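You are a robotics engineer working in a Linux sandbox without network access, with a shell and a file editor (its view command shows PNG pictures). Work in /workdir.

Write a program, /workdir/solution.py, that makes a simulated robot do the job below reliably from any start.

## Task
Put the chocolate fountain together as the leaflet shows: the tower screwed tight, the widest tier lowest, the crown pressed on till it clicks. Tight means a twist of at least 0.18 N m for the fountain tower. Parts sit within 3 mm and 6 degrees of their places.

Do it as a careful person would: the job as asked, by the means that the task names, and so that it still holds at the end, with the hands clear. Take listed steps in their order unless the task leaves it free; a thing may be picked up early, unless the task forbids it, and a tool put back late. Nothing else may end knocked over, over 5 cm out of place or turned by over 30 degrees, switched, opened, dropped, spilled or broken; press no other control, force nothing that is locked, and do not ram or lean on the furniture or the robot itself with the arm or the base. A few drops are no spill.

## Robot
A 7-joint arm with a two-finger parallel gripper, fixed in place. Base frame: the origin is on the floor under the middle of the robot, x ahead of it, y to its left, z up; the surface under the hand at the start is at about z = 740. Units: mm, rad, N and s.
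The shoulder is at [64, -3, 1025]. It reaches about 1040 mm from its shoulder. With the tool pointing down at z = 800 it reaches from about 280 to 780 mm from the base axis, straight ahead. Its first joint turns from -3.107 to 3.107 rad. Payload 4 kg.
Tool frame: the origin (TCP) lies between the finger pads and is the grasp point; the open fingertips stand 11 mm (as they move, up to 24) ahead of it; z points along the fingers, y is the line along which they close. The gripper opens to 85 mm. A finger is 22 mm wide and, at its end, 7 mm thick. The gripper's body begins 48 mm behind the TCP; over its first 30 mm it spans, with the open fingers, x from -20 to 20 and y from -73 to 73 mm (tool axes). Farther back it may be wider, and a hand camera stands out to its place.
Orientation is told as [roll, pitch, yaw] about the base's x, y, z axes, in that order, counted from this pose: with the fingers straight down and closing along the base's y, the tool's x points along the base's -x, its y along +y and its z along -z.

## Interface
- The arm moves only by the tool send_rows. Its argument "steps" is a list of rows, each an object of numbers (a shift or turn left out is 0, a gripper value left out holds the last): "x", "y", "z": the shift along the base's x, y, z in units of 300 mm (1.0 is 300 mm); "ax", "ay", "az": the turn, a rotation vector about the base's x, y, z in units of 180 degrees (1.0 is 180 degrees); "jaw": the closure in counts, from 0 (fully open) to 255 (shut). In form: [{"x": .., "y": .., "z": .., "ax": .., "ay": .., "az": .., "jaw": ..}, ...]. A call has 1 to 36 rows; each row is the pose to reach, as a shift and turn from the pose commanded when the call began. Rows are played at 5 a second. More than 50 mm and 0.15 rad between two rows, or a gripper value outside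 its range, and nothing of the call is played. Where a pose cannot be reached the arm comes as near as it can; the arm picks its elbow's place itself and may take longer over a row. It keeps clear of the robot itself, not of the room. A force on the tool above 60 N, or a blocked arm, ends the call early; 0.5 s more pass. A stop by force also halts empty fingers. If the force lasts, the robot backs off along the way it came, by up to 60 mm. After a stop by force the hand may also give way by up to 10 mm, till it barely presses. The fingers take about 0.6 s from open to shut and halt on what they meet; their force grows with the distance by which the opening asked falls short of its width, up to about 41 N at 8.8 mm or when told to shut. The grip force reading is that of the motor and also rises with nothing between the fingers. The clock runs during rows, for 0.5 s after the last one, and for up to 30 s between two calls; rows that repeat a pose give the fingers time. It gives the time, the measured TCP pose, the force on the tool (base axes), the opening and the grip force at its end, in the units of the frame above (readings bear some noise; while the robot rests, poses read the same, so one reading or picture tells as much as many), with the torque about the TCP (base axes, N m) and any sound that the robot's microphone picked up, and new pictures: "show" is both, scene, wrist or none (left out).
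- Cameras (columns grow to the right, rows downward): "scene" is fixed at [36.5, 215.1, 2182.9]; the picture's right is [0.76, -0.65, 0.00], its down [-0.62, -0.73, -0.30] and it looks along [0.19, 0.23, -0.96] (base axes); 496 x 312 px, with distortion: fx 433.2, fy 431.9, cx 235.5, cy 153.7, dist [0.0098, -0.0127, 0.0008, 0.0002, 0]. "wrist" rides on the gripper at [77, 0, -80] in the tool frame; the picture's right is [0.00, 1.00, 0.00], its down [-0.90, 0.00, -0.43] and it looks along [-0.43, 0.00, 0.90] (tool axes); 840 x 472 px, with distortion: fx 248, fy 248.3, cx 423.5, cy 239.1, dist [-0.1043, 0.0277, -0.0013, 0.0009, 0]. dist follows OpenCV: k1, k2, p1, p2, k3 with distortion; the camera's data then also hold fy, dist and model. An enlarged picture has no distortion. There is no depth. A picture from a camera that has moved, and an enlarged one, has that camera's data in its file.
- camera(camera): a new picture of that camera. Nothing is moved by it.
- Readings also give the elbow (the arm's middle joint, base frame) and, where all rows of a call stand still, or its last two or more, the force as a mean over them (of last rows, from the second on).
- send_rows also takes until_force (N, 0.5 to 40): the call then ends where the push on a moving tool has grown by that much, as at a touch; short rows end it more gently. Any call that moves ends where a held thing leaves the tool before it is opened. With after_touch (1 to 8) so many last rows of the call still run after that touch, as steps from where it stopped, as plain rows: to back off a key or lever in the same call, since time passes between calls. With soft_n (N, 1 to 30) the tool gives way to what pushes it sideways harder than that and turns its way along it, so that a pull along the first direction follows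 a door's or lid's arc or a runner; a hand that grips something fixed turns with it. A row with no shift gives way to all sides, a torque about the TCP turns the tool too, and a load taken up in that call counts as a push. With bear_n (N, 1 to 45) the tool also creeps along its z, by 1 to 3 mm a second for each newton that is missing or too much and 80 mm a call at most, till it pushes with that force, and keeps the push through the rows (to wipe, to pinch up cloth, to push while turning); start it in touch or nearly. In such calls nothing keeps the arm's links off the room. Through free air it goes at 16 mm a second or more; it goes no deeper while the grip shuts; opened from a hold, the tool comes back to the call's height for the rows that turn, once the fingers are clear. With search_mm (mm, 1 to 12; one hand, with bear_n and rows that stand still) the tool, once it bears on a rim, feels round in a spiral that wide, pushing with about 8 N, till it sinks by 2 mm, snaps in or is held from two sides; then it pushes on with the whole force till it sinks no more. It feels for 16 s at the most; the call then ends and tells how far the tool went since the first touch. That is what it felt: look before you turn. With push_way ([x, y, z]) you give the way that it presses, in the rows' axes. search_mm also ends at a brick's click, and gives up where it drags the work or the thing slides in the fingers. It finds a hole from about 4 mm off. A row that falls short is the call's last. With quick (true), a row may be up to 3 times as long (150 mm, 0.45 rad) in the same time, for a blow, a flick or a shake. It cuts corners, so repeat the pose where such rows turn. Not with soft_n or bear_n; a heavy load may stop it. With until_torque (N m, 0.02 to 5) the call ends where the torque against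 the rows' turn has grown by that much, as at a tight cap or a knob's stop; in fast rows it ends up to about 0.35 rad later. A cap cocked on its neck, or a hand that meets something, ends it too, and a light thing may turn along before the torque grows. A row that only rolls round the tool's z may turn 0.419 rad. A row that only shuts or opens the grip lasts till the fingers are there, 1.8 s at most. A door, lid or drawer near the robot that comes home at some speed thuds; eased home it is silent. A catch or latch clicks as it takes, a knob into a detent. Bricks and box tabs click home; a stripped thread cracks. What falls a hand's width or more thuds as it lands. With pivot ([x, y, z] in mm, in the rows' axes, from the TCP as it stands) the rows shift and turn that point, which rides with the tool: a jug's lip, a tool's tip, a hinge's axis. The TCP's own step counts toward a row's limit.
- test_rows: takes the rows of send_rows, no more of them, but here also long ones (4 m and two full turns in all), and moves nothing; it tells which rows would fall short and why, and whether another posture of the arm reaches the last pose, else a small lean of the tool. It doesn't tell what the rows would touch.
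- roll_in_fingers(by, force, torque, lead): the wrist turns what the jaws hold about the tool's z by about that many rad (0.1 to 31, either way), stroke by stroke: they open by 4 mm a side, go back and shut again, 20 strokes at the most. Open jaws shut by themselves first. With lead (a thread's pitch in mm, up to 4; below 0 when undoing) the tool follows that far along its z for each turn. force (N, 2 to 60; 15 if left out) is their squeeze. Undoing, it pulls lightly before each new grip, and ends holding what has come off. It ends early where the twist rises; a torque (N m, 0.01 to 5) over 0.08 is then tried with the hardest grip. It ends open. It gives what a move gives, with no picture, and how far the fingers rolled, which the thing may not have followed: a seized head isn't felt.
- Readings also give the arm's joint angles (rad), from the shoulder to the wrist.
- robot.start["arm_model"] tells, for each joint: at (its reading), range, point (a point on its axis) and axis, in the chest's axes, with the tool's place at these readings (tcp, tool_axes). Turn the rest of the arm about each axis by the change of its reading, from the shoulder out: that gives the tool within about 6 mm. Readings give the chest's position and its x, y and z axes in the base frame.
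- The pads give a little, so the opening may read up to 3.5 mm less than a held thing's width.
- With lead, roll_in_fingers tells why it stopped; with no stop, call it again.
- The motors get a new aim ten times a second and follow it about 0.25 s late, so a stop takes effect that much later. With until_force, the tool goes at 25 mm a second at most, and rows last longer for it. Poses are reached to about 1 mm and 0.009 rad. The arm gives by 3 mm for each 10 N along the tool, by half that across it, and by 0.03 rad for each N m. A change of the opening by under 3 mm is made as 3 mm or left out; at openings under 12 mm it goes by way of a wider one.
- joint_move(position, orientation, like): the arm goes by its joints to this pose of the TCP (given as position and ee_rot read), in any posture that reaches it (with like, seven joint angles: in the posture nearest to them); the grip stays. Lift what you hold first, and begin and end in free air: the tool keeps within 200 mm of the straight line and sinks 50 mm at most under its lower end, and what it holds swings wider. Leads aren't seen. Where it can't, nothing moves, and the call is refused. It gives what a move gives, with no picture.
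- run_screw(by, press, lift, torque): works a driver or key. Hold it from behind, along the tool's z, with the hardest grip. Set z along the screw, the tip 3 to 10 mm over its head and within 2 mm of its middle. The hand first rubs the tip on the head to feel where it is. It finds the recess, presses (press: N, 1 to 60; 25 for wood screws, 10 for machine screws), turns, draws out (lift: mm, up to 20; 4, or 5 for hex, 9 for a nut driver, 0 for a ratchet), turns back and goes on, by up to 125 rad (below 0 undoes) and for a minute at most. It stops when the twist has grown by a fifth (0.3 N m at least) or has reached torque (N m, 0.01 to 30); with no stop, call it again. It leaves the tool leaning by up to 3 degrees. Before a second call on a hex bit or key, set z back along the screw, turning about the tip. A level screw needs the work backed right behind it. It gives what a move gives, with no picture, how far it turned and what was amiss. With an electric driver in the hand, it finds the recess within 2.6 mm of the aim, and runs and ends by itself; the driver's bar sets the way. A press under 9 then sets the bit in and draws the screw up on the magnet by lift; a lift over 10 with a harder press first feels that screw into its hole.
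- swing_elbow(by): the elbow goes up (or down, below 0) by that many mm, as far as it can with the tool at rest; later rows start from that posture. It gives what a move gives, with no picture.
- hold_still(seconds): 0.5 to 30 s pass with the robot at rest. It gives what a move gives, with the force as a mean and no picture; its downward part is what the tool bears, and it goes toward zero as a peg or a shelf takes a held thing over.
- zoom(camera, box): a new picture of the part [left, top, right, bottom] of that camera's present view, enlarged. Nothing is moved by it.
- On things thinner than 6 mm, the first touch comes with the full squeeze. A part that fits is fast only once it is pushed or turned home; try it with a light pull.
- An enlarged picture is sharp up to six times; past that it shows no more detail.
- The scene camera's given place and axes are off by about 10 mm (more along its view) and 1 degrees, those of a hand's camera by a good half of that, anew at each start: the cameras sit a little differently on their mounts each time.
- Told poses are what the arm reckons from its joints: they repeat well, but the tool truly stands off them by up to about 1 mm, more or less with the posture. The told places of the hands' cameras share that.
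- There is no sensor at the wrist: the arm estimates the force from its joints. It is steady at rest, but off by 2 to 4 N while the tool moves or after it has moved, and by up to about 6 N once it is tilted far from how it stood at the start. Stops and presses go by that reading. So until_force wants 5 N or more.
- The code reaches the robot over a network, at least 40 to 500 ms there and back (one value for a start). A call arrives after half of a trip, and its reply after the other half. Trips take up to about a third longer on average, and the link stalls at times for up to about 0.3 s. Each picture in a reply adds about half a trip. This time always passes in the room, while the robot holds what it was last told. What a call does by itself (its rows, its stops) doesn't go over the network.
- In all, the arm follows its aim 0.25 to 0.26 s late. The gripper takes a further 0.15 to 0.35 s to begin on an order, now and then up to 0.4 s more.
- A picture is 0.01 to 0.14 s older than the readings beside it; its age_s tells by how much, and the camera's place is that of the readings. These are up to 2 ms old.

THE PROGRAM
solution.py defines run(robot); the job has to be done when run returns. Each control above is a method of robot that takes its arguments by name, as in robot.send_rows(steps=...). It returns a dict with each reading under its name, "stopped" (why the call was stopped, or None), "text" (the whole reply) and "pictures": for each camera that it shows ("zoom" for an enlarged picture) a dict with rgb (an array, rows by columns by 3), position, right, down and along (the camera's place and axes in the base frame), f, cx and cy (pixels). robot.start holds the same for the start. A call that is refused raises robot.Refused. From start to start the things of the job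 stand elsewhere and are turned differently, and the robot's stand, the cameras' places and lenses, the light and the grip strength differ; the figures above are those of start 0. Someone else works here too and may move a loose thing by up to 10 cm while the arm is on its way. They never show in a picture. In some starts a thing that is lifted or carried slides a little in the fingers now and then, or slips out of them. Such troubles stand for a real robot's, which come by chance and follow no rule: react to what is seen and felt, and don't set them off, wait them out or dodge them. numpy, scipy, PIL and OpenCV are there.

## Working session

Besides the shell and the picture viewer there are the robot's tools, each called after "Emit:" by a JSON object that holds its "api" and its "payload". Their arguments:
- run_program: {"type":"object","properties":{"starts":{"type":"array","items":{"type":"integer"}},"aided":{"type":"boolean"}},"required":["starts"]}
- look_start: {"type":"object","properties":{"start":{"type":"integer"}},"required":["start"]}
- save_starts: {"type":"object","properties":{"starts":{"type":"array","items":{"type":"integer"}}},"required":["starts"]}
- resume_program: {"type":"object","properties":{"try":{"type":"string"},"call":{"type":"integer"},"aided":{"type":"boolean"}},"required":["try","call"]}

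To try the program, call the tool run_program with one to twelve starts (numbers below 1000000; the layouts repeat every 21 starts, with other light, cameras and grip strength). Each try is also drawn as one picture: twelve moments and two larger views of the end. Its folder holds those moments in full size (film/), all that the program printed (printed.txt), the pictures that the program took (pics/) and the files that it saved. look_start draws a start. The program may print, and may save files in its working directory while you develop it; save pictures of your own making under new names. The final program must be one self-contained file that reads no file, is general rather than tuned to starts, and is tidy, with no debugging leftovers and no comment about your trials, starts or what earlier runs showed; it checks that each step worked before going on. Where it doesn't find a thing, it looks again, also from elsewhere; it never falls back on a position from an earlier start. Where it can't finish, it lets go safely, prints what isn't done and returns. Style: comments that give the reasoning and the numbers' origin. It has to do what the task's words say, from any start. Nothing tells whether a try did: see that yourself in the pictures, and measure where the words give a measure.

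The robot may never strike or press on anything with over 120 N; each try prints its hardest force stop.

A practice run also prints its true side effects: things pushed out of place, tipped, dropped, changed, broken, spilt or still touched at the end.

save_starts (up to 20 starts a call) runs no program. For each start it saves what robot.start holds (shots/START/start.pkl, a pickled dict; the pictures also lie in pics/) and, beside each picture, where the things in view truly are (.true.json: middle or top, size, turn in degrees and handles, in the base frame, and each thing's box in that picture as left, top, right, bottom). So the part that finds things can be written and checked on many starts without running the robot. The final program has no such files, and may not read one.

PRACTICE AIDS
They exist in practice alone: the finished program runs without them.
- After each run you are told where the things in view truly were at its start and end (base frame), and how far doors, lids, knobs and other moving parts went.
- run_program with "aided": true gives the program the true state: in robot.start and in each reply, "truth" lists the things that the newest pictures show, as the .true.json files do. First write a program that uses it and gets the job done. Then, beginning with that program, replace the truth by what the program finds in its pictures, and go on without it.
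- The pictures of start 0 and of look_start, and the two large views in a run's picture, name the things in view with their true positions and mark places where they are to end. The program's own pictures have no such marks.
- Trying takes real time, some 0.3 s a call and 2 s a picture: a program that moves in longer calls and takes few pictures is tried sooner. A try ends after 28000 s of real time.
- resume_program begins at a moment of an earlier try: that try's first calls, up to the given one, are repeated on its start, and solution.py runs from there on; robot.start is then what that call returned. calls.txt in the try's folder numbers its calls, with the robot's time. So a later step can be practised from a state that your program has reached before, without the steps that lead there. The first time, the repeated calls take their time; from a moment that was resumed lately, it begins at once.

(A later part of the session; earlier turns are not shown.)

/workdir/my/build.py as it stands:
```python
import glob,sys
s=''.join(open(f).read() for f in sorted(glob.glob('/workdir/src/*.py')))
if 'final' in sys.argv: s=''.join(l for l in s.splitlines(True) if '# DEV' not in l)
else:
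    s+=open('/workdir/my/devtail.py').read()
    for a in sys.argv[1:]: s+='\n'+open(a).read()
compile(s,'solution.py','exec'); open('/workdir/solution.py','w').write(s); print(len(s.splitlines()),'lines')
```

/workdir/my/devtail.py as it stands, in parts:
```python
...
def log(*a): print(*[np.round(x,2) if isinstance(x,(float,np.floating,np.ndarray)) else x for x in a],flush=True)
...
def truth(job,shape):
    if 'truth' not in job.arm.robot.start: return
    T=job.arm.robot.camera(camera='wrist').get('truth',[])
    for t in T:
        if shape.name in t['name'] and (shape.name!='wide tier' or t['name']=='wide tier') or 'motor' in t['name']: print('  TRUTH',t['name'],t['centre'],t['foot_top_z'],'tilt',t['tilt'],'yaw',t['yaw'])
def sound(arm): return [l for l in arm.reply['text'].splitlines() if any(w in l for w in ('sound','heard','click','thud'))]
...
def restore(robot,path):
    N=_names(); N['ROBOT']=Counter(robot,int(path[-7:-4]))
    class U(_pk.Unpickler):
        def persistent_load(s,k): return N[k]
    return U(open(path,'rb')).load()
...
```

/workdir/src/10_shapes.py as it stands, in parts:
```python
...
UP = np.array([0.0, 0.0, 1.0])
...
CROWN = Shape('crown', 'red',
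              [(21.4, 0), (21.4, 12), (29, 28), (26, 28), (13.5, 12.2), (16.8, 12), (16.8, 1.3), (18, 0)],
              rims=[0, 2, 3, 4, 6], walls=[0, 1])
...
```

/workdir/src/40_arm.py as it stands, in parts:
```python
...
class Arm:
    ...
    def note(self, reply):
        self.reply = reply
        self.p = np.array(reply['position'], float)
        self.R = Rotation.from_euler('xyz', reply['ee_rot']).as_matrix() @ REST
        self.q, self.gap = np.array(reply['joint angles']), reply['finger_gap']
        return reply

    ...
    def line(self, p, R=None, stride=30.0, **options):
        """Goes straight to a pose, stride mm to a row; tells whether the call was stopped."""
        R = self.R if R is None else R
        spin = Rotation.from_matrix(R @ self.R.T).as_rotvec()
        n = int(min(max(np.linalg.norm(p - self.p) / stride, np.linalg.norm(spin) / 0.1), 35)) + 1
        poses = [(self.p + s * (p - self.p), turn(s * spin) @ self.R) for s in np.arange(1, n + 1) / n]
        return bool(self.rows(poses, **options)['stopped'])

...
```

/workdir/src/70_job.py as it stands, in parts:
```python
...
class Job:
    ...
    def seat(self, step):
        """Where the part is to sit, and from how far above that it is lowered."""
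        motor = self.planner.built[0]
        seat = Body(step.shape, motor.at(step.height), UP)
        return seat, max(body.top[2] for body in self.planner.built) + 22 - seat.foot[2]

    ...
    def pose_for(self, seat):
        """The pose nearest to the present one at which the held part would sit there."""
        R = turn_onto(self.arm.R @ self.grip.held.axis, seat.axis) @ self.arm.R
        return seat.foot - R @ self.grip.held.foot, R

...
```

```bash
cd /workdir && grep -v "dbg\|TRUTH fountain motor" runs/023_start0/printed.txt | cut -c1-170 | head -135
```

```text
== checkpoint 199 spacer sleeve t=465 real 151
grip spacer sleeve 2.06 tilt 60.0 [-18.64   0.    21.73] open 60
  seen spacer sleeve foot [543.6 356.3 751.5] tilt 1.3 az -170 moved [-0.46 -1.2  -1.79] 0.88 0.66
  seen spacer sleeve foot [543.6 356.3 751.6] tilt 1.2 az -168 moved [0.04 0.03 0.03] 0.88 0.7
  gap 40.8 41.1 [-0.1, 1.8, -1.6]
  route 2 [0.26 0.88 0.02 0.4  0.43 1.9  1.66]
  held [0.07 1.24 0.02] [0.04 0.4  0.07] y 0.96 -0.0 0.83 0.58
  vantage 20.07 35.1 0.0 50
  route 1 [0.28 0.16 0.07 0.09 0.23 0.36 0.13]
  vantage -20.26 34.86 0.0 46
  guide [ 3.27 -0.15 -0.56] 0.67 0.0
  held [ 0.15 -0.04 -0.27] [ 0.05 -0.2   0.08] y 0.93 0.0 0.84 0.66
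  above [  0.13  -0.65 171.95] [0.9, -1.0, 1.3]
  TRUTH spacer sleeve [226.0, 380.0, 763.0] [752.0, 774.0] tilt 0 yaw 138.0
  TRUTH spacer sleeve [611.0, 320.0, 763.0] [752.0, 774.0] tilt 0 yaw -144.0
  TRUTH spacer sleeve [262.0, 524.0, 1088.0] [1076.0, 1100.0] tilt 1 yaw 57.0
  down stopped in row 30: the force o [-1.17 -0.45  0.65] [-2.6, -0.5, 3.4] [-0.27, 0.06, 0.09] []
  held [ 0.    0.08 -0.48] [-0.1  -1.68 -0.17] y 0.98 -0.0 0.91 1.0
  part at spacer sleeve foot [262.5 524.3 904.9] tilt 1.8 az 107 seat [263.54 524.35 904.5 ]
  TRUTH spacer sleeve [226.0, 380.0, 763.0] [752.0, 774.0] tilt 0 yaw 138.0
  TRUTH spacer sleeve [611.0, 320.0, 763.0] [752.0, 774.0] tilt 0 yaw -144.0
  TRUTH spacer sleeve [261.0, 524.0, 916.0] [905.0, 927.0] tilt 0 yaw 57.0
== checkpoint 231 wide tier t=520 real 184
grip wide tier 2.03 tilt 60.0 [-30.77   0.    28.38] open 62.4
  seen wide tier foot [329.4 344.4 751.6] tilt 0.4 az -135 moved [-0.78 -1.02  0.6 ] 0.88 0.8
  seen wide tier foot [329.4 344.3 751.5] tilt 0.4 az -148 moved [-0.03 -0.11 -0.12] 0.9 0.86
  gap 43.2 40.6 [0.7, 2.7, -1.8]
  route 3 [0.81 0.73 1.1  0.39 1.06 2.78 1.72]
  held [ 0.28  1.54 -0.56] [-0.01 -0.07 -0.01] y 0.94 -0.0 0.85 0.98
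  route 1 [0.19 0.29 0.08 0.1  0.12 0.24 0.19]
  vantage 69.89 -69.98 0.0 46
  vantage -19.69 -120.71 0.0 46
  route 1 [0.23 0.16 0.09 0.19 0.13 0.27 0.27]
  guide [-1.76 -0.39  0.39] 0.8 0.0
  held [-0.02 -0.03  0.02] [0.03 0.03 0.05] y 0.93 -0.0 0.85 0.97
  above [  0.2   -0.66 164.92] [0.7, 0.0, -0.7]
  TRUTH wide tier [261.0, 524.0, 1093.0] [1076.0, 1111.0] tilt 0 yaw 56.0
  down stopped in row 29: the force o [0.2  0.14 0.72] [0.8, 1.3, 1.4] [-0.22, -0.06, 0.17] []
  held [ 0.1  -0.01 -0.1 ] [-0.01 -0.02 -0.01] y 0.92 -0.0 0.88 1.0
  part at wide tier foot [262.2 525.  911. ] tilt 0.2 az -104 seat [261.77 523.96 910.5 ]
  TRUTH wide tier [261.0, 525.0, 928.0] [911.0, 945.0] tilt 0 yaw 56.0
== checkpoint 266 spacer sleeve t=586 real 218
grip spacer sleeve 2.14 tilt 60.0 [-18.64   0.    21.73] open 60
  seen spacer sleeve foot [226.5 381.4 751.2] tilt 0.9 az -23 moved [0.15 0.13 0.77] 0.89 0.71
  seen spacer sleeve foot [226.6 381.5 751.1] tilt 1.0 az -31 moved [ 0.08  0.03 -0.04] 0.87 0.67
  gap 40.5 40.5 [0.9, -1.7, 1.5]
  route 2 [0.2  1.33 0.07 0.36 1.79 0.19 3.57]
  held [ 0.3   0.74 -0.68] [0.14 0.23 0.24] y 0.95 0.0 0.87 0.83
  route 1 [0.17 0.06 0.02 0.16 0.11 0.26 0.12]
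  vantage 19.76 35.24 0.0 49
  vantage -19.93 35.09 0.0 46
  route 1 [0.17 0.15 0.02 0.04 0.1  0.23 0.08]
  guide [0.04 0.43 0.46] 0.92 0.0
  held [ 0.07 -0.03 -0.06] [0.   0.   0.01] y 0.92 0.0 0.87 0.81
  above [  0.41  -1.03 131.84] [0.6, -0.7, 0.8]
  TRUTH spacer sleeve [261.0, 524.0, 1088.0] [1076.0, 1099.0] tilt 2 yaw 105.0
  TRUTH spacer sleeve [611.0, 320.0, 763.0] [752.0, 774.0] tilt 0 yaw -144.0
  TRUTH spacer sleeve [261.0, 524.0, 916.0] [905.0, 927.0] tilt 0 yaw 57.0
  down stopped in row 23: the force o [-0.09 -0.03  0.44] [1.5, -0.8, 2.6] [-0.1, 0.02, 0.13] []
  held [-0.25  0.02 -0.21] [ 0.06 -1.48  0.11] y 0.96 0.0 0.92 1.0
  part at spacer sleeve foot [262.1 524.7 944.6] tilt 1.0 az 124 seat [261.81 524.39 944.5 ]
  TRUTH spacer sleeve [261.0, 524.0, 956.0] [945.0, 967.0] tilt 0 yaw 105.0
  TRUTH spacer sleeve [611.0, 320.0, 763.0] [752.0, 774.0] tilt 0 yaw -144.0
  TRUTH spacer sleeve [261.0, 524.0, 916.0] [905.0, 927.0] tilt 0 yaw 57.0
== checkpoint 302 narrow tier t=651 real 250
grip narrow tier 1.21 tilt 60.0 [-29.03   0.    27.38] open 62.4
  seen narrow tier foot [-33.1 689.6 751.2] tilt 0.3 az -26 moved [-0.06  0.03 -0.73] 0.86 0.73
  seen narrow tier foot [-33.2 689.6 751.1] tilt 0.3 az -24 moved [-0.07 -0.04 -0.06] 0.87 0.76
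  gap 43.2 40.4 [0.9, -1.0, 1.9]
  route 1 [0.59 0.84 0.08 0.64 0.1  0.26 0.46]
  held [ 0.94  0.61 -0.29] [ 0.24 -0.17  0.41] y 0.91 0.01 0.87 0.84
  route 1 [0.13 0.22 0.01 0.43 0.04 0.17 0.13]
  vantage 70.49 -70.48 0.0 46
  vantage -69.95 -70.18 0.0 46
  route 1 [0.19 0.21 0.04 0.19 0.08 0.32 0.17]
  guide [0.17 0.27 0.56] 0.86 0.0
  held [0.02 0.01 0.  ] [0.01 0.03 0.02] y 0.93 0.01 0.88 0.91
  above [ -0.16  -1.08 123.79] [1.4, -2.3, 0.2]
  TRUTH narrow tier [261.0, 523.0, 1092.0] [1076.0, 1108.0] tilt 0 yaw -82.0
  down stopped in row 22: the force o [-0.66  0.52  0.89] [0.4, -1.4, 1.6] [0.06, 0.08, -0.02] []
  held [-0.31  0.12  0.17] [-0.14 -0.09 -0.25] y 0.98 0.0 0.93 0.89
  part at narrow tier foot [261.3 525.8 952.6] tilt 0.3 az -155 seat [261.98 524.66 952.5 ]
  TRUTH narrow tier [260.0, 525.0, 969.0] [953.0, 985.0] tilt 0 yaw -82.0
== checkpoint 333 spacer sleeve t=699 real 281
grip spacer sleeve 2.05 tilt 60.0 [-18.64   0.    21.73] open 60
  seen spacer sleeve foot [611.4 319.7 751.4] tilt 1.3 az -163 moved [-1.04 -0.76  0.24] 0.87 0.59
  seen spacer sleeve foot [611.3 319.6 751.4] tilt 1.2 az -163 moved [-0.08 -0.09  0.01] 0.88 0.66
  gap 41.6 40.6 [-0.1, 1.8, -0.9]
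  route 1 [0.01 0.98 0.03 0.24 0.49 1.61 1.66]
  held [ 0.37  0.65 -0.47] [0.   0.27 0.01] y 0.77 0.0 0.82 0.61
  vantage 20.17 34.74 0.0 48
  route 1 [0.31 0.23 0.03 0.07 0.36 0.33 0.24]
  vantage -19.93 35.16 0.0 46
  route 1 [0.15 0.28 0.11 0.06 0.34 0.15 0.35]
  guide [ 0.04 -0.63  0.87] 0.9 0.0
  held [-0.1  -0.04  0.12] [0.04 0.12 0.08] y 0.74 0.01 0.82 0.52
  above [ 0.24 -0.87 92.36] [0.4, 1.1, 1.0]
  TRUTH spacer sleeve [260.0, 525.0, 956.0] [945.0, 967.0] tilt 0 yaw 105.0
  TRUTH spacer sleeve [261.0, 524.0, 1088.0] [1076.0, 1100.0] tilt 2 yaw -51.0
  TRUTH spacer sleeve [260.0, 525.0, 916.0] [905.0, 927.0] tilt 0 yaw 57.0
  down stopped in row 17: the force o [-0.56  0.23  0.06] [1.8, -1.5, 2.7] [-0.13, 0.09, 0.17] []
  held [-0.24  0.06 -0.49] [-0.01 -1.91 -0.04] y 0.8 0.01 0.96 1.0
  part at spacer sleeve foot [261.6 524.6 984.5] tilt 1.5 az 98 seat [262.02 524.03 984.5 ]
  TRUTH spacer sleeve [260.0, 525.0, 956.0] [945.0, 967.0] tilt 0 yaw 105.0
  TRUTH spacer sleeve [261.0, 525.0, 996.0] [985.0, 1007.0] tilt 0 yaw -51.0
  TRUTH spacer sleeve [260.0, 525.0, 916.0] [905.0, 927.0] tilt 0 yaw 57.0
== checkpoint 366 narrowest tier t=754 real 309
grip narrowest tier 0.88 tilt 45.0 [-22.67   0.    33.29] open 62.4
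  seen narrowest tier foot [411.5 242.6 752. ] tilt 0.3 az -153 moved [-0.53 -1.07 -1.61] 0.8 0.57
  seen narrowest tier foot [411.3 242.3 751.9] tilt 0.3 az -162 moved [-0.21 -0.28 -0.03] 0.84 0.65
  gap 44.0 40.2 [0.4, 1.3, -2.2]
  route 1 [0.19 0.55 0.   0.43 1.84 1.92 0.62]
REFUSED [ 1.07  0.27 -0.04  1.94 -1.66 -0.47  0.96] [ 1.02  0.21 -0.02  1.84 -1.17  0.11  0.98]
  held [ 0.28  0.49 -1.11] [-0.11 -0.35 -0.11] y 0.84 -0.0 0.92 0.99
  route 1 [0.15 0.15 0.02 0.16 0.19 0.24 0.27]
  vantage 20.78 -69.87 0.0 46
  vantage -19.93 -70.44 0.0 46
  route 1 [0.07 0.16 0.04 0.23 0.15 0.3  0.19]
  guide [-0.11  0.08  1.45] 0.66 0.0
  held [ 0.04 -0.05 -0.02] [0.1  0.01 0.1 ] y 0.83 -0.0 0.92 0.99
  above [ 0.2  -0.76 81.97] [-0.7, 0.8, -0.2]
  TRUTH narrowest tier [261.0, 524.0, 1091.0] [1076.0, 1106.0] tilt 0 yaw 68.0
  down stopped in row 15: the force o [-0.1   0.14  1.07] [0.3, 0.5, 1.6] [-0.19, -0.11, -0.22] []
  held [-0.04  0.07  0.09] [-0.12  0.04 -0.13] y 0.86 -0.0 0.75 0.73
  part at narrowest tier foot [261.9 524.9 995.1] tilt 0.2 az -133 seat [261.9  524.12 994.5 ]
  TRUTH narrowest tier [261.0, 525.0, 1010.0] [995.0, 1025.0] tilt 0 yaw 69.0
== checkpoint 399 crown t=810 real 341
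grip crown 0.39 tilt -15.0 [ 7.25  0.   35.21] open 76
  seen crown foot [496.9 197.8 752.1] tilt 0.1 az 66 moved [0.24 0.12 1.06] 0.93 0.93
  seen crown foot [496.9 198.  752.2] tilt 0.1 az -30 moved [-0.02  0.16  0.06] 0.93 0.95
  gap 57.2 40.4 [1.0, 0.7, -0.3]
  route 1 [0.75 0.66 0.   0.92 0.12 0.93 0.5 ]
  held [-0.74  0.69 -0.72] [-0.3   0.01  0.08] y 1.04 -0.01 0.95 0.96
  route 1 [0.25 0.55 0.01 0.47 0.01 0.05 0.25]
  vantage 20.23 -69.8 0.0 51
```

View /workdir/runs/023_start0/film.png

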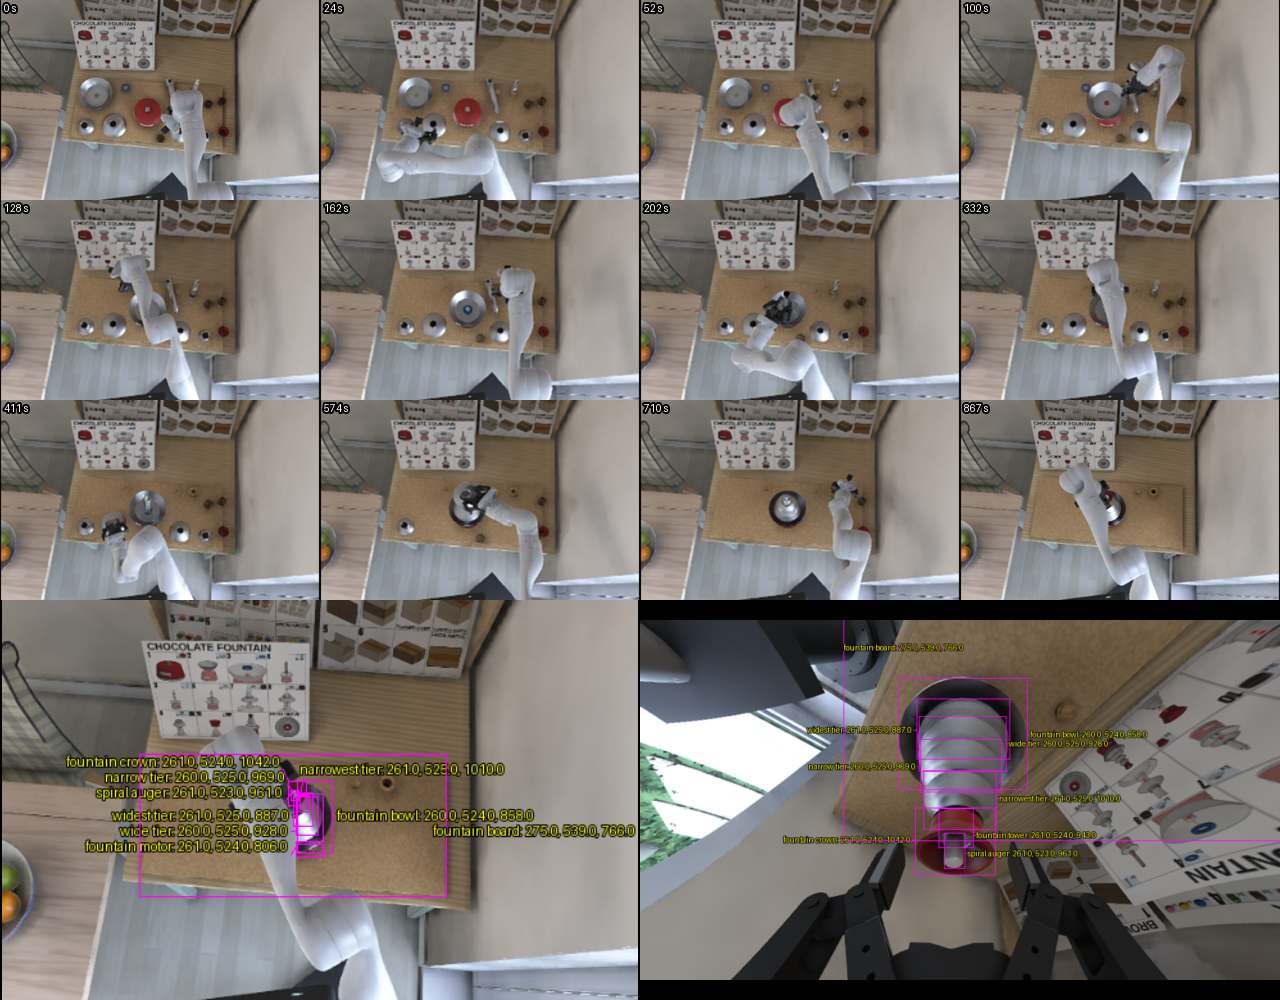

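```bash
cd /workdir && grep -v "dbg\|TRUTH fountain motor" runs/023_start0/printed.txt | cut -c1-170 | sed -n 135,146p; sed -n 418,426p runs/023_start0/calls.txt; cat > my/x3.py <<'EOF'
def run(robot):
    job=restore(robot,'/workdir/runs/023_start0/state_425.pkl'); arm,planner=job.arm,job.planner; arm.note(robot.start)
    log(arm.p); p,R=job.pose_for(job.seat(job.steps[0])[0])
    arm.line(p+16*UP,R,stride=4); log(arm.p-p); z=0; p0=arm.p.copy()
    def step(dz):
        r=arm.note(arm.robot.send_rows(steps=[dict(z=dz/300)]*3)); log(arm.p-p,r['wrist_force'],sound(arm),r['stopped'],[k for k in r if 'hear' in k]); return sound(arm)
    for k in range(20):
        if step(-1.2): break
    truth(job,CROWN); print(arm.reply['text'])
    for k in range(8): step(1.0)
    truth(job,CROWN)
EOF
python3 my/build.py my/x3.py
```

```text
  vantage 20.23 -69.8 0.0 51
  vantage -20.23 -70.01 0.0 51
  route 1 [0.2  0.51 0.03 0.08 0.02 0.52 0.36]
  guide [-0.79  1.54  1.11] 0.89 0.0
  held [-0.04  0.01  0.02] [-0.01 -0.01  0.  ] y 1.05 -0.01 0.94 0.95
  above [ 0.65 -0.01 49.74] [-1.6, 0.6, -0.9]
  TRUTH fountain crown [261.0, 525.0, 1090.0] [1076.0, 1105.0] tilt 0 yaw 13.0
  down stopped in row 10: the force o [ 0.35 -0.51  1.04] [-1.0, 0.9, -1.9] [-0.21, -0.25, 0.05] ['heard: snap']
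  TRUTH fountain crown [261.0, 524.0, 1042.0] [1028.0, 1056.0] tilt 0 yaw 13.0
== checkpoint 425 crown t=849 real 363
  press 10 stopped in row 6: the force on the tool changed by as much as was asked; the commanded pose now lies on the row's line, as far along as the tool got [ 0.35 -0.
  press 16 stopped in row 8: the force on the tool changed by as much as was asked; the commanded pose now lies on the row's line, as far along as the tool got [ 0.45 -0.
418 840.4 s joint_move
419 842.7 s joint_move
420 844.1 s zoom
421 845.3 s send_rows
422 845.5 s camera
423 848.7 s send_rows
424 848.9 s camera
425 850.9 s send_rows
426 853.2 s send_rows
1523 lines
```

```bash
cd /workdir && ls && wc -l src/*.py my/*.py && cat src/10_shapes.py
```

```text
my
pics
runs
shots
solution.py
src
start0
   242 src/10_shapes.py
   229 src/20_vision.py
   246 src/30_finding.py
   184 src/40_arm.py
   219 src/50_planning.py
   142 src/60_scout.py
   198 src/70_job.py
    99 my/base.py
     7 my/build.py
    33 my/collect.py
     9 my/data.py
    45 my/dev.py
    51 my/devtail.py
    17 my/exp.py
   115 my/geo.py
    17 my/hand.py
    11 my/kin_test.py
    14 my/mont.py
    13 my/montage0.py
    27 my/rect.py
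     3 my/res.py
    17 my/t1.py
    19 my/t2.py
    18 my/t3.py
    13 my/t4.py
    29 my/t5.py
    11 my/t6.py
    12 my/t7.py
     7 my/t8.py
    10 my/t9.py
    20 my/truths.py
     9 my/x1.py
     9 my/x2.py
    11 my/x3.py
  2106 total
"""Puts the chocolate fountain together in the leaflet's order.

Every part is a body of revolution, so one model does for all of them: its cross-section.
The wrist camera finds a part by fitting that model to the edges in enlarged pictures, and a
planner picks a grip and a way that keep the hand clear of all else.  Each part is looked at
just before it is gripped, measured again in the fingers, and checked in its seat.
Units are mm, rad and N; places are in the base frame unless a name says otherwise.
"""
import itertools
from collections import namedtuple

import cv2
import numpy as np
from scipy.optimize import least_squares
from scipy.sparse.csgraph import dijkstra
from scipy.spatial.transform import Rotation

UP = np.array([0.0, 0.0, 1.0])
TABLE_Z = 740.0                     # told with the task
BOARD_Z = TABLE_Z + 12.0            # the parts are laid out on a board 800 x 340 x 12
BOARD_HALF = np.array([400.0, 170.0])
TABLE_HALF = np.array([458.0, 270.0])       # about the table's size, as deep as parts may have rolled
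WALL_GAP = 5.0                              # a wall may rise this far beyond the table's end
STAND_OFF = 60.0                            # a part is looked at from this far before it is gripped


class Trouble(Exception):
    """A step went wrong in a way that a fresh look and another try may mend."""


class NoWay(Trouble):
    """The planner found no safe way to a pose; nothing has moved."""


def unit(v):
    v = np.asarray(v, float)
    return v / np.maximum(np.linalg.norm(v, axis=-1, keepdims=True), 1e-12)


def turn(rotvec):
    return Rotation.from_rotvec(rotvec).as_matrix()


def angle(a, b):
    return float(np.arccos(np.clip(np.dot(a, b), -1, 1)))


def heading(azimuth):
    return np.stack([np.cos(azimuth), np.sin(azimuth), np.zeros_like(azimuth)], -1)


def turn_onto(a, b):
    """The least turn that takes direction a to direction b."""
    n = np.cross(a, b)
    return turn(angle(a, b) * (unit(n) if np.linalg.norm(n) > 1e-9 else across(a)[0]))


def across(axis):
    """Two unit vectors square to the axis and to each other."""
    e = unit(np.cross(axis, [1.0, 0, 0] if abs(axis[0]) < 0.9 else [0, 1.0, 0]))
    return e, np.cross(axis, e)


# ------------------------------------------------------------------------------- the parts

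class Shape:
    """A body of revolution.  section: its (radius, height) corners, outside upward;
    rims: the corners that show as sharp circles; walls: the sides that show an outline."""

    def __init__(self, name, colour, section, rims, walls):
        self.name, self.colour = name, colour
        self.section = np.array(section, float)
        self.rims, self.walls = rims, walls
        self.radius, self.height = self.section.max(0)
        self.size = np.hypot(self.radius, self.height / 2)
        # Signed distance to the section on a 1 mm grid, for clearances.
        r, z = np.meshgrid(np.arange(0, self.radius + 61), np.arange(-60, self.height + 61), indexing='ij')
        p = np.stack([r, z], -1)[:, :, None]
        a, d = self.section, np.roll(self.section, -1, 0) - self.section
        t = np.clip(((p - a) * d).sum(-1) / (d * d).sum(-1), 0, 1)
        gaps = np.linalg.norm(p - a - t[..., None] * d, axis=-1)
        gaps[..., (a[:, 0] == 0) & (d[:, 0] == 0)] = np.inf       # the axis is no surface
        s = (p[..., 1] + 1e-3 - a[:, 1]) / np.where(d[:, 1] == 0, 1e-9, d[:, 1])
        inside = ((s > 0) & (s <= 1) & (a[:, 0] + s * d[:, 0] > p[..., 0] + 1e-3)).sum(-1) % 2
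        self.field = (gaps.min(-1) * (1 - 2 * inside)).astype(np.float32)


def tier_shape(name, radius, height):
    """A domed skirt under a collar; the bore and the collar are alike on all tiers."""
    neck = height - 14.5
    return Shape(name, 'grey',
                 [(radius, 0), (0.55 * radius + 11, 0.62 * neck), (22.2, neck), (22.2, height), (18.7, height),
                  (17.5, height - 1.3), (17.5, height - 17.3), (21, height - 18), (radius - 2.5, 0)],
                 rims=[0, 2, 3, 5, 6], walls=[2])


# The sections were measured in enlarged pictures of the parts, to about 0.3 mm.
MOTOR = Shape('motor', 'red',
              [(77.5, 0), (77.7, 16), (67.8, 77.8), (60, 82), (12, 85), (12, 105), (10, 108.3), (0, 108.3), (0, 0)],
              rims=[1, 2, 5, 6], walls=[1, 4])
BOWL = Shape('bowl', 'grey', [(65.8, 0), (92, 40.5), (90, 42), (64, 3.2), (12.5, 3.2), (12.5, 0)],
             rims=[1, 2, 4, 5], walls=[0])
RING = Shape('sealing ring', 'blue', [(24, 0), (24, 6), (14, 6), (12.5, 4.8), (12.5, 1.2), (14, 0)],
             rims=[0, 1, 3, 4], walls=[])
TOWER = Shape('tower', 'grey',
              [(23.1, 0), (21.1, 40), (17, 40), (17, 190), (15.55, 193), (13.85, 193), (13.85, 0)],
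              rims=[0, 1, 2, 4, 5, 6], walls=[0, 2])
AUGER = Shape('auger', 'grey',
              [(5, 0), (11, 8), (11, 160), (5, 163), (7, 168), (7, 201), (6, 202), (0, 202), (0, 0)],
              rims=[5], walls=[1, 4])
SLEEVE = Shape('spacer sleeve', 'dark', [(21, 0), (21, 22), (17.5, 22), (17.5, 0)], rims=[0, 1, 2, 3], walls=[0])
CROWN = Shape('crown', 'red',
              [(21.4, 0), (21.4, 12), (29, 28), (26, 28), (13.5, 12.2), (16.8, 12), (16.8, 1.3), (18, 0)],
              rims=[0, 2, 3, 4, 6], walls=[0, 1])
TIERS = [tier_shape('widest tier', 68, 36), tier_shape('wide tier', 57, 34),
         tier_shape('narrow tier', 46, 32), tier_shape('narrowest tier', 35, 30)]
# What is built onto the board: a cup for the auger, a peg, and a stand for the ring.
HOLDER = Shape('holder', None, [(22, 0), (22, 40), (12.5, 40), (12.5, 0)], rims=[0, 1, 2], walls=[0])
PEG = Shape('peg', None, [(11, 0), (11, 30), (0, 30), (0, 0)], rims=[0, 1], walls=[0])
STAND = Shape('stand', None, [(18, 0), (18, 8), (11, 8), (11, 14), (0, 14), (0, 0)], rims=[3], walls=[])
FIXTURES = {HOLDER: (234, 115), PEG: (149, 114), STAND: (-136, 118)}      # in the board's own frame


class Body(namedtuple('Body', 'shape foot axis')):
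    """A shape at a place: foot is the middle of its lower end, axis points to its upper end."""

    def at(self, height):
        return self.foot + height * self.axis

    @property
    def middle(self):
        return self.at(self.shape.height / 2)

    @property
    def top(self):
        return self.at(self.shape.height)

    def moved(self, p, R):
        """From the tool's frame to the base frame, with the tool at (p, R)."""
        return Body(self.shape, p + R @ self.foot, R @ self.axis)

    def seen_from(self, p, R):
        """From the base frame to the frame of a tool at (p, R)."""
        return Body(self.shape, (self.foot - p) @ R, self.axis @ R)

    def lowest(self):
        r, z = self.shape.section.T
        return self.foot[2] + (z * self.axis[2] - r * np.hypot(*self.axis[:2])).min()

    def distance(self, points):
        """Signed distance from the points to the surface, told up to 60 mm."""
        d = points - self.foot
        z = d @ self.axis
        r = np.sqrt(np.maximum((d * d).sum(-1) - z * z, 0))
        field = self.shape.field
        return field[np.minimum(r + 0.5, len(field) - 1).astype(int),
                     np.clip(z + 60.5, 0, field.shape[1] - 1).astype(int)]

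    def skin(self, spacing=9.0):
        """Points that cover the surface."""
        e, f = across(self.axis)
        points = []
        for a, b in zip(self.shape.section, np.roll(self.shape.section, -1, 0)):
            for r, z in np.linspace(a, b, int(np.linalg.norm(b - a) / spacing) + 1, endpoint=False):
                t = np.linspace(0, 2 * np.pi, int(2 * np.pi * r / spacing) + 1, endpoint=False)
                points.append(self.at(z) + r * (np.outer(np.cos(t), e) + np.outer(np.sin(t), f)))
        return np.vstack(points)

    def hides(self, points, eye):
        """Which points have this body between them and the eye: rays against its cones."""
        o, d = points - self.foot, unit(eye - points)
        oz, dz = (o @ self.axis)[:, None], (d @ self.axis)[:, None]
        r0, z0 = self.shape.section.T
        dr, dh = (np.roll(self.shape.section, -1, 0) - self.shape.section).T
        dh = np.where(dh == 0, 1e-3, dh)
        m, n = r0 + dr / dh * (oz - z0), dr / dh * dz
        a = 1 - dz * dz - n * n
        b = (o * d).sum(1)[:, None] - oz * dz - m * n
        disc = b * b - a * ((o * o).sum(1)[:, None] - oz * oz - m * m)
        hit = np.zeros(a.shape, bool)
        for sign in (-1, 1):
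            t = (sign * np.sqrt(np.maximum(disc, 0)) - b) / np.where(np.abs(a) < 1e-12, 1e-12, a)
            part = (oz + t * dz - z0) / dh
            hit |= (disc > 1e-6) & (t > 1.0) & (part >= 0) & (part <= 1)
        return hit.any(1)

    def outline(self, eye, count=48):
        """The edges that face the eye: points, their tangents and which edge each is on."""
        section, d = self.shape.section, eye - self.foot
        eye_z = d @ self.axis
        eye_r = np.linalg.norm(d - eye_z * self.axis)
        e = unit(d - eye_z * self.axis) if eye_r > 1e-6 else across(self.axis)[0]
        f = np.cross(self.axis, e)
        spacing = 2 * np.pi * max(self.shape.radius, self.shape.height / 4) / count
        points, tangents, lifts, labels = [], [], [], []
        for i in self.shape.rims:
            r, z = section[i]
            t = np.linspace(0, 2 * np.pi, max(int(2 * np.pi * r / spacing), count // 2), endpoint=False)
            out = np.outer(np.cos(t), e) + np.outer(np.sin(t), f)
            points.append(self.at(z) + r * out)
            tangents.append(np.cross(self.axis, out))
            lifts.append(0 * out)
            labels += [i] * len(t)
        for i in self.shape.walls:
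            (r0, z0), (r1, z1) = section[i], section[i + 1]
            cos = (r0 + (r1 - r0) / (z1 - z0) * (eye_z - z0)) / max(eye_r, 1e-6)
            if abs(cos) > 0.97:
                continue
            n = max(int((z1 - z0) / spacing), 3)
            s = (np.arange(n)[:, None] + 0.5) / n
            for sign in (-1, 1):
                out = cos * e + sign * np.sqrt(1 - cos * cos) * f
                a, b = self.at(z0) + r0 * out, self.at(z1) + r1 * out
                points.append(a + s * (b - a))
                tangents.append(np.tile(unit(b - a), (n, 1)))
                lifts.append(np.tile(0.05 * out, (n, 1)))      # lest a wall hide its own outline
                labels += [100 + i] * n
        points, tangents, lifts = np.vstack(points), np.vstack(tangents), np.vstack(lifts)
        seen = ~self.hides(points + lifts, eye)
        return points[seen], tangents[seen], np.array(labels)[seen]


# -------------------------------------------------------------------------------- the hand

CAMERA_AT = np.array([77.0, 0.0, -80.0])                       # told with the task
CAMERA_AXES = unit([[0, 1, 0], [-0.902, 0, -0.432], [-0.432, 0, 0.902]])   # right, down, along


def tip_ahead(gap):
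    """The fingertips swing on 57 mm links: 11 mm ahead of the TCP when open, 24 when shut."""
    return 11 + 0.93 * (np.sqrt(57.2 ** 2 - (gap / 2 - 4.9) ** 2) - 43.1)


def finger_boxes(gap):
    """(low, high) corners in the tool frame of what the wrist camera sees of the hand."""
    tip, y = tip_ahead(gap), gap / 2
    boxes = [([-20, -42, -100], [20, 42, -54])]
    for x, y0, y1, z0, z1 in ((11, y + 0.5, y + 7, tip - 38, tip - 0.5), (11, y + 0.5, y + 12, tip - 45, tip - 6),
                              (19, y + 2, y + 14, tip - 56, tip - 43), (19, 8 + y / 2, y + 14, tip - 90, tip - 56),
                              (13, y + 8, y + 33, tip - 62, tip - 40), (13, y + 20, y + 44, tip - 95, tip - 54)):
        boxes += [([-x, y0, z0], [x, y1, z1]), ([-x, -y1, z0], [x, -y0, z1])]
    return np.array(boxes, float)
```

```bash
cd /workdir && cat src/20_vision.py
```

```text
# ------------------------------------------------------------------- pictures and fitting

class View:
    """An enlarged picture (these have no distortion).  For the wrist camera it also holds the
    tool's pose and the error of the camera's mount: a shift and a turn in the tool's axes."""

    def __init__(self, picture, tool=None, gap=85.0, mount=None):
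        self.rgb, self.tool, self.gap = picture['rgb'], tool, gap
        self.told_eye = np.array(picture['position'], float)
        self.told_axes = Rotation.from_matrix([picture[k] for k in ('right', 'down', 'along')]).as_matrix()
        self.f, self.centre = picture['f'], np.array([picture['cx'], picture['cy']])
        self.mount = np.zeros(6) if mount is None else mount
        # Logarithms make an edge count alike in light and in shade.
        self.log = cv2.GaussianBlur(np.log(self.rgb.astype(np.float32) + 24), (0, 0), 1.0)
        self.edge_cache = {}
        self.held = None       # a part in the fingers, which hides others

    @classmethod
    def planned(cls, p, R, gap):
        """A blank view, at a third of the size, that tells what the camera would see from a pose."""
        right, down, along = CAMERA_AXES @ R.T
        return cls(dict(rgb=np.zeros((148, 280, 3)), position=p + R @ CAMERA_AT, right=right, down=down, along=along,
                        f=83.0, cx=140.0, cy=74.0), (p, R), gap)

    @property
    def eye(self):
        return self.told_eye if self.tool is None else self.told_eye + self.tool[1] @ self.mount[:3]

    @property
    def axes(self):
        return self.told_axes if self.tool is None else self.told_axes @ turn(self.tool[1] @ self.mount[3:]).T

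    def pixel(self, points):
        c = (points - self.eye) @ self.axes.T
        return self.centre + self.f * c[..., :2] / np.maximum(c[..., 2:], 1.0)

    def ray(self, pixel):
        xy = (np.asarray(pixel, float) - self.centre) / self.f
        return unit(np.concatenate([xy, np.ones_like(xy[..., :1])], -1) @ self.axes)

    def on_level(self, pixel, z):
        ray = self.ray(pixel)
        return self.eye + ray * (z - self.eye[2]) / np.minimum(ray[..., 2:], -0.05)

    def scale(self, point):
        """Pixels per mm at that point."""
        return self.f / max((point - self.eye) @ self.axes[2], 30.0)

    def shows(self, points, border=4):
        """Which points are inside the picture and not behind the fingers."""
        uv = self.pixel(points)
        seen = ((uv > border) & (uv < np.array(self.rgb.shape[1::-1]) - 1 - border)).all(-1)
        seen &= (points - self.eye) @ self.axes[2] > 20
        if self.tool is not None:
            p, R = self.tool
            eye, d = (self.eye - p) @ R, (points - self.eye) @ R
            boxes = finger_boxes(self.gap) + np.array([[-1.5], [1.5]])
            t = (boxes - eye)[None] / np.where(np.abs(d) < 1e-9, 1e-9, d)[:, None, None]
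            near, far = t.min(2).max(-1), t.max(2).min(-1)
            seen &= ~((near < far) & (near < 1) & (far > 0)).any(1)
        return seen

    def edges_of(self, body, others=(), count=48):
        """The body's edges in this picture: points, pixels, normals and edge labels."""
        points, tangents, labels = body.outline(self.eye, count)
        seen = self.shows(points)
        for other in [*others, self.held]:
            if other is not None and seen.any():
                seen[seen] = ~other.hides(points[seen], self.eye)
        points, tangents = points[seen], tangents[seen]
        uv = self.pixel(points)
        t = unit(self.pixel(points + 0.1 * tangents) - uv)
        return points, uv, t[:, ::-1] * [-1, 1], labels[seen]

    def find_steps(self, uv, normals, reach):
        """Offset and strength of the best colour step along each normal, within reach pixels."""
        s = np.arange(-reach - 1, reach + 2)
        line = uv[:, None] + normals[:, None] * s[:, None]
        aside = normals[:, None, ::-1] * [-1, 1]
        colour = sum(cv2.remap(self.log, (line + k * aside).astype(np.float32), None, cv2.INTER_LINEAR,
                               borderMode=cv2.BORDER_REPLICATE) for k in (-2, 0, 2)) / 3
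        step = np.linalg.norm(colour[:, 2:] - colour[:, :-2], axis=2)
        a, b, c = step[:, :-2], step[:, 1:-1], step[:, 2:]
        merit = np.sqrt(b) * ((b >= a) & (b >= c)) * np.exp(-0.5 * (s[2:-2] / (0.6 * reach)) ** 2)
        i, j = np.arange(len(uv)), merit.argmax(1)
        a, b, c = a[i, j], b[i, j], c[i, j]
        offset = s[2:-2][j] + np.clip(0.5 * (a - c) / np.minimum(a - 2 * b + c, -1e-6), -1, 1)
        return offset, np.where(merit[i, j] > 0, b, 0)

    def edge_maps(self, shrink):
        """For eight directions: how much more the colour changes across than along."""
        if shrink not in self.edge_cache:
            small = cv2.resize(self.log, None, fx=1 / shrink, fy=1 / shrink, interpolation=cv2.INTER_AREA)
            gx, gy = cv2.Sobel(small, -1, 1, 0) / 4, cv2.Sobel(small, -1, 0, 1) / 4
            rise = [np.linalg.norm(gx * np.cos(t) + gy * np.sin(t), axis=2) for t in np.arange(8) * np.pi / 8]
            maps = [np.maximum(rise[k] - rise[(k + 4) % 8], 0) for k in range(8)]
            self.edge_cache[shrink] = np.array([cv2.GaussianBlur(m / (m + 0.15), (0, 0), 0.7) for m in maps],
                                               np.float32)
        return self.edge_cache[shrink]


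def slide(body, view, reach, others=(), level=True):
    """Shifts the body by up to reach mm to where its edges match the picture best; it keeps its
    height if level, else its distance.  Gives the match (0..1) and the shifted body."""
    scale = view.scale(body.middle)
    shrink = int(np.clip(round(scale * max(0.8, body.shape.size / 70)), 1, 8))
    maps = view.edge_maps(shrink)
    _, uv, normals, _ = view.edges_of(body, others)
    if len(uv) < 12:
        return 0.0, body
    n = int(reach * scale / shrink) + 1
    bins = np.round(np.arctan2(normals[:, 1], normals[:, 0]) * 8 / np.pi).astype(int) % 8
    total = np.zeros((2 * n + 1, 2 * n + 1), np.float32)
    for (x, y), k in zip(np.round((uv + 0.5) / shrink - 0.5).astype(int), bins):
        x0, y0 = max(x - n, 0), max(y - n, 0)
        patch = maps[k, y0:y + n + 1, x0:x + n + 1]
        total[y0 - y + n:y0 - y + n + patch.shape[0], x0 - x + n:x0 - x + n + patch.shape[1]] += patch
    y, x = np.unravel_index(total.argmax(), total.shape)
    pixel = view.pixel(body.middle) + shrink * np.array([x - n, y - n])
    middle = (view.on_level(pixel, body.middle[2]) if level
              else view.eye + view.ray(pixel) * np.linalg.norm(body.middle - view.eye))
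    return float(total.max()) / len(uv), body._replace(foot=body.foot + middle - body.middle)


POSE_JITTER = 0.4     # mm; poses are told to about 1 mm at worst
# match: the share of the body's edges that was found; first: that of its first rim alone;
# weight: the inverse covariance of its place and lean.
Fit = namedtuple('Fit', 'body match first weight')


def fit(start, views, others=(), slack=(30.0, 30.0, 30.0), lean=0.5, axes=np.eye(3), guess=None):
    """Draws the body's edges onto those in the views by Gauss-Newton steps.  It may leave its
    place by about slack (mm, along the columns of axes) and its axis by about lean (rad)."""
    body = guess or start
    prior = np.zeros((6, 6))
    prior[:3, :3] = axes @ np.diag(1 / np.square(slack)) @ axes.T
    prior[3:, 3:] = axes @ np.diag(np.ones(3) / np.square(lean)) @ axes.T
    jitter = [np.zeros(2) for _ in views]      # pixels: the arm's told pose is a little off in each view
    for within in (3.0, 3.0, 1.8, 1.8, 1.2, 1.0, 0.8, 0.8, 0.8):      # mm
        weight, pull, found, follow = np.zeros((6, 6)), np.zeros(6), [], {}
        for k, view in enumerate(views):
            points, uv, normals, labels = view.edges_of(body, others, 72)
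            if len(uv) < 8:
                continue
            scale = view.scale(body.middle)
            pixels = max(int(within * scale), 2) + 1
            offset, strength = view.find_steps(uv + jitter[k], normals, pixels)
            c = (points - view.eye) @ view.axes.T
            grad = view.f / c[:, 2:] * np.c_[normals, -(normals * c[:, :2]).sum(1) / c[:, 2]] @ view.axes
            J = np.c_[grad, np.cross(points - body.middle, grad)]
            # An edge point is good to about a pixel, and neighbours share their errors.
            w = 0.3 * strength / (strength + 0.1) / (1 + (offset / (0.3 * pixels)) ** 2) / max(1, scale / 4) ** 2
            weight += J.T @ (J * w[:, None])
            pull += J.T @ (w * offset)
            if len(views) > 1:
                stiff = 1 / (POSE_JITTER * scale) ** 2
                mixed = J.T @ (normals * w[:, None])
                give = np.linalg.inv(normals.T @ (normals * w[:, None]) + stiff * np.eye(2))
                own = normals.T @ (w * offset) - stiff * jitter[k]
                weight -= mixed @ give @ mixed.T
                pull -= mixed @ give @ own
                follow[k] = give @ own, give @ mixed.T
            tolerance = max(1.0, 0.4 * scale)
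            found.append((np.clip(strength / 0.06 - 0.3, 0, 1) * np.exp(-0.5 * (offset / tolerance) ** 2), labels))
        if not found:
            return Fit(start, 0.0, 0.0, weight)
        drift = np.r_[body.middle - start.middle, np.cross(start.axis, body.axis)]
        spin = np.r_[0, 0, 0, body.axis]                        # turning about the axis shows nothing
        step = np.linalg.solve(weight + prior + 1e9 * np.outer(spin, spin), pull - prior @ drift)
        for k, (own, shared) in follow.items():
            jitter[k] += own - shared @ step
        axis = turn(step[3:]) @ body.axis
        body = Body(body.shape, body.middle + step[:3] - axis * body.shape.height / 2, axis)
    found, labels = np.hstack(found)
    first = labels == body.shape.rims[0]
    return Fit(body, found.mean(), found[first].sum() / max(first.sum(), 1), weight)


def best_fit(start, views, others, slack, lean, axes=np.eye(3), tries=16):
    """Gleams on steel and edges that run side by side can catch a fit; so it is begun from several
    poses, drawn round the expected one and round the best so far."""
    draw = np.random.default_rng(0).standard_normal

    def merit(seen):
        drift = np.r_[(seen.body.middle - start.middle) @ axes / slack, np.cross(start.axis, seen.body.axis) @ axes / lean]
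        return seen.match - 0.01 * drift @ drift

    best = fit(start, views, others, slack, lean, axes)
    for k in range(tries):
        if best.match > 0.9:
            break
        base, spread = (best.body, 0.5) if k % 2 else (start, min(k / 4, 1))
        axis = turn(spread * axes @ (draw(3) * lean)) @ base.axis
        guess = Body(base.shape, base.middle + spread * axes @ (draw(3) * slack) - axis * base.shape.height / 2, axis)
        guess = slide(guess, views[k // 2 % len(views)], 2 * max(slack), others, level=False)[1]
        best = max(best, fit(start, views, others, slack, lean, axes, guess), key=merit)
    return best


def calibrate(motor, views):
    """Finds the error of the wrist camera's mount from views of the motor out of several
    directions: with the right mount they all put it at one place on the board.  Sets the mount,
    which the views share, and gives the motor and by how much the views still disagree."""
    mount, misfit = views[0].mount, np.inf
    for reach in (25, 8, 2):
        sightings = []
        for view in views:
            tries = [slide(motor._replace(foot=motor.foot + d * view.axes[2]), view, reach, level=False)
                     for d in np.linspace(-reach, reach, 9)]
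            seen = fit(max(tries, key=lambda t: t[0])[1], [view], lean=0.01)
            if seen.match > 0.5:
                spread = np.linalg.inv(seen.weight[:3, :3] + 1e-3 * np.eye(3)) + 0.3 ** 2 * np.eye(3)
                sightings.append((view, view.axes @ (seen.body.middle - view.eye),
                                  np.linalg.cholesky(np.linalg.inv(view.axes @ spread @ view.axes.T)).T))
        if len(sightings) < (2 if reach > 2 else 4):
            return motor, np.inf

        def errors(x):
            mount[:] = x[:6]
            middle = np.r_[x[6:], motor.middle[2]]
            return np.concatenate([w @ (view.axes @ (middle - view.eye) - c) for view, c, w in sightings]
                                  + [x[:3] / 8, x[3:6] / 0.012])       # the told errors of the mount

        x = least_squares(errors, np.r_[mount, motor.foot[:2]], x_scale=[1, 1, 1, .003, .003, .003, 1, 1]).x
        misfit = np.abs(errors(x)[:-6]).max()
        motor = motor._replace(foot=np.r_[x[6:], motor.foot[2]])
    return motor, misfit
```

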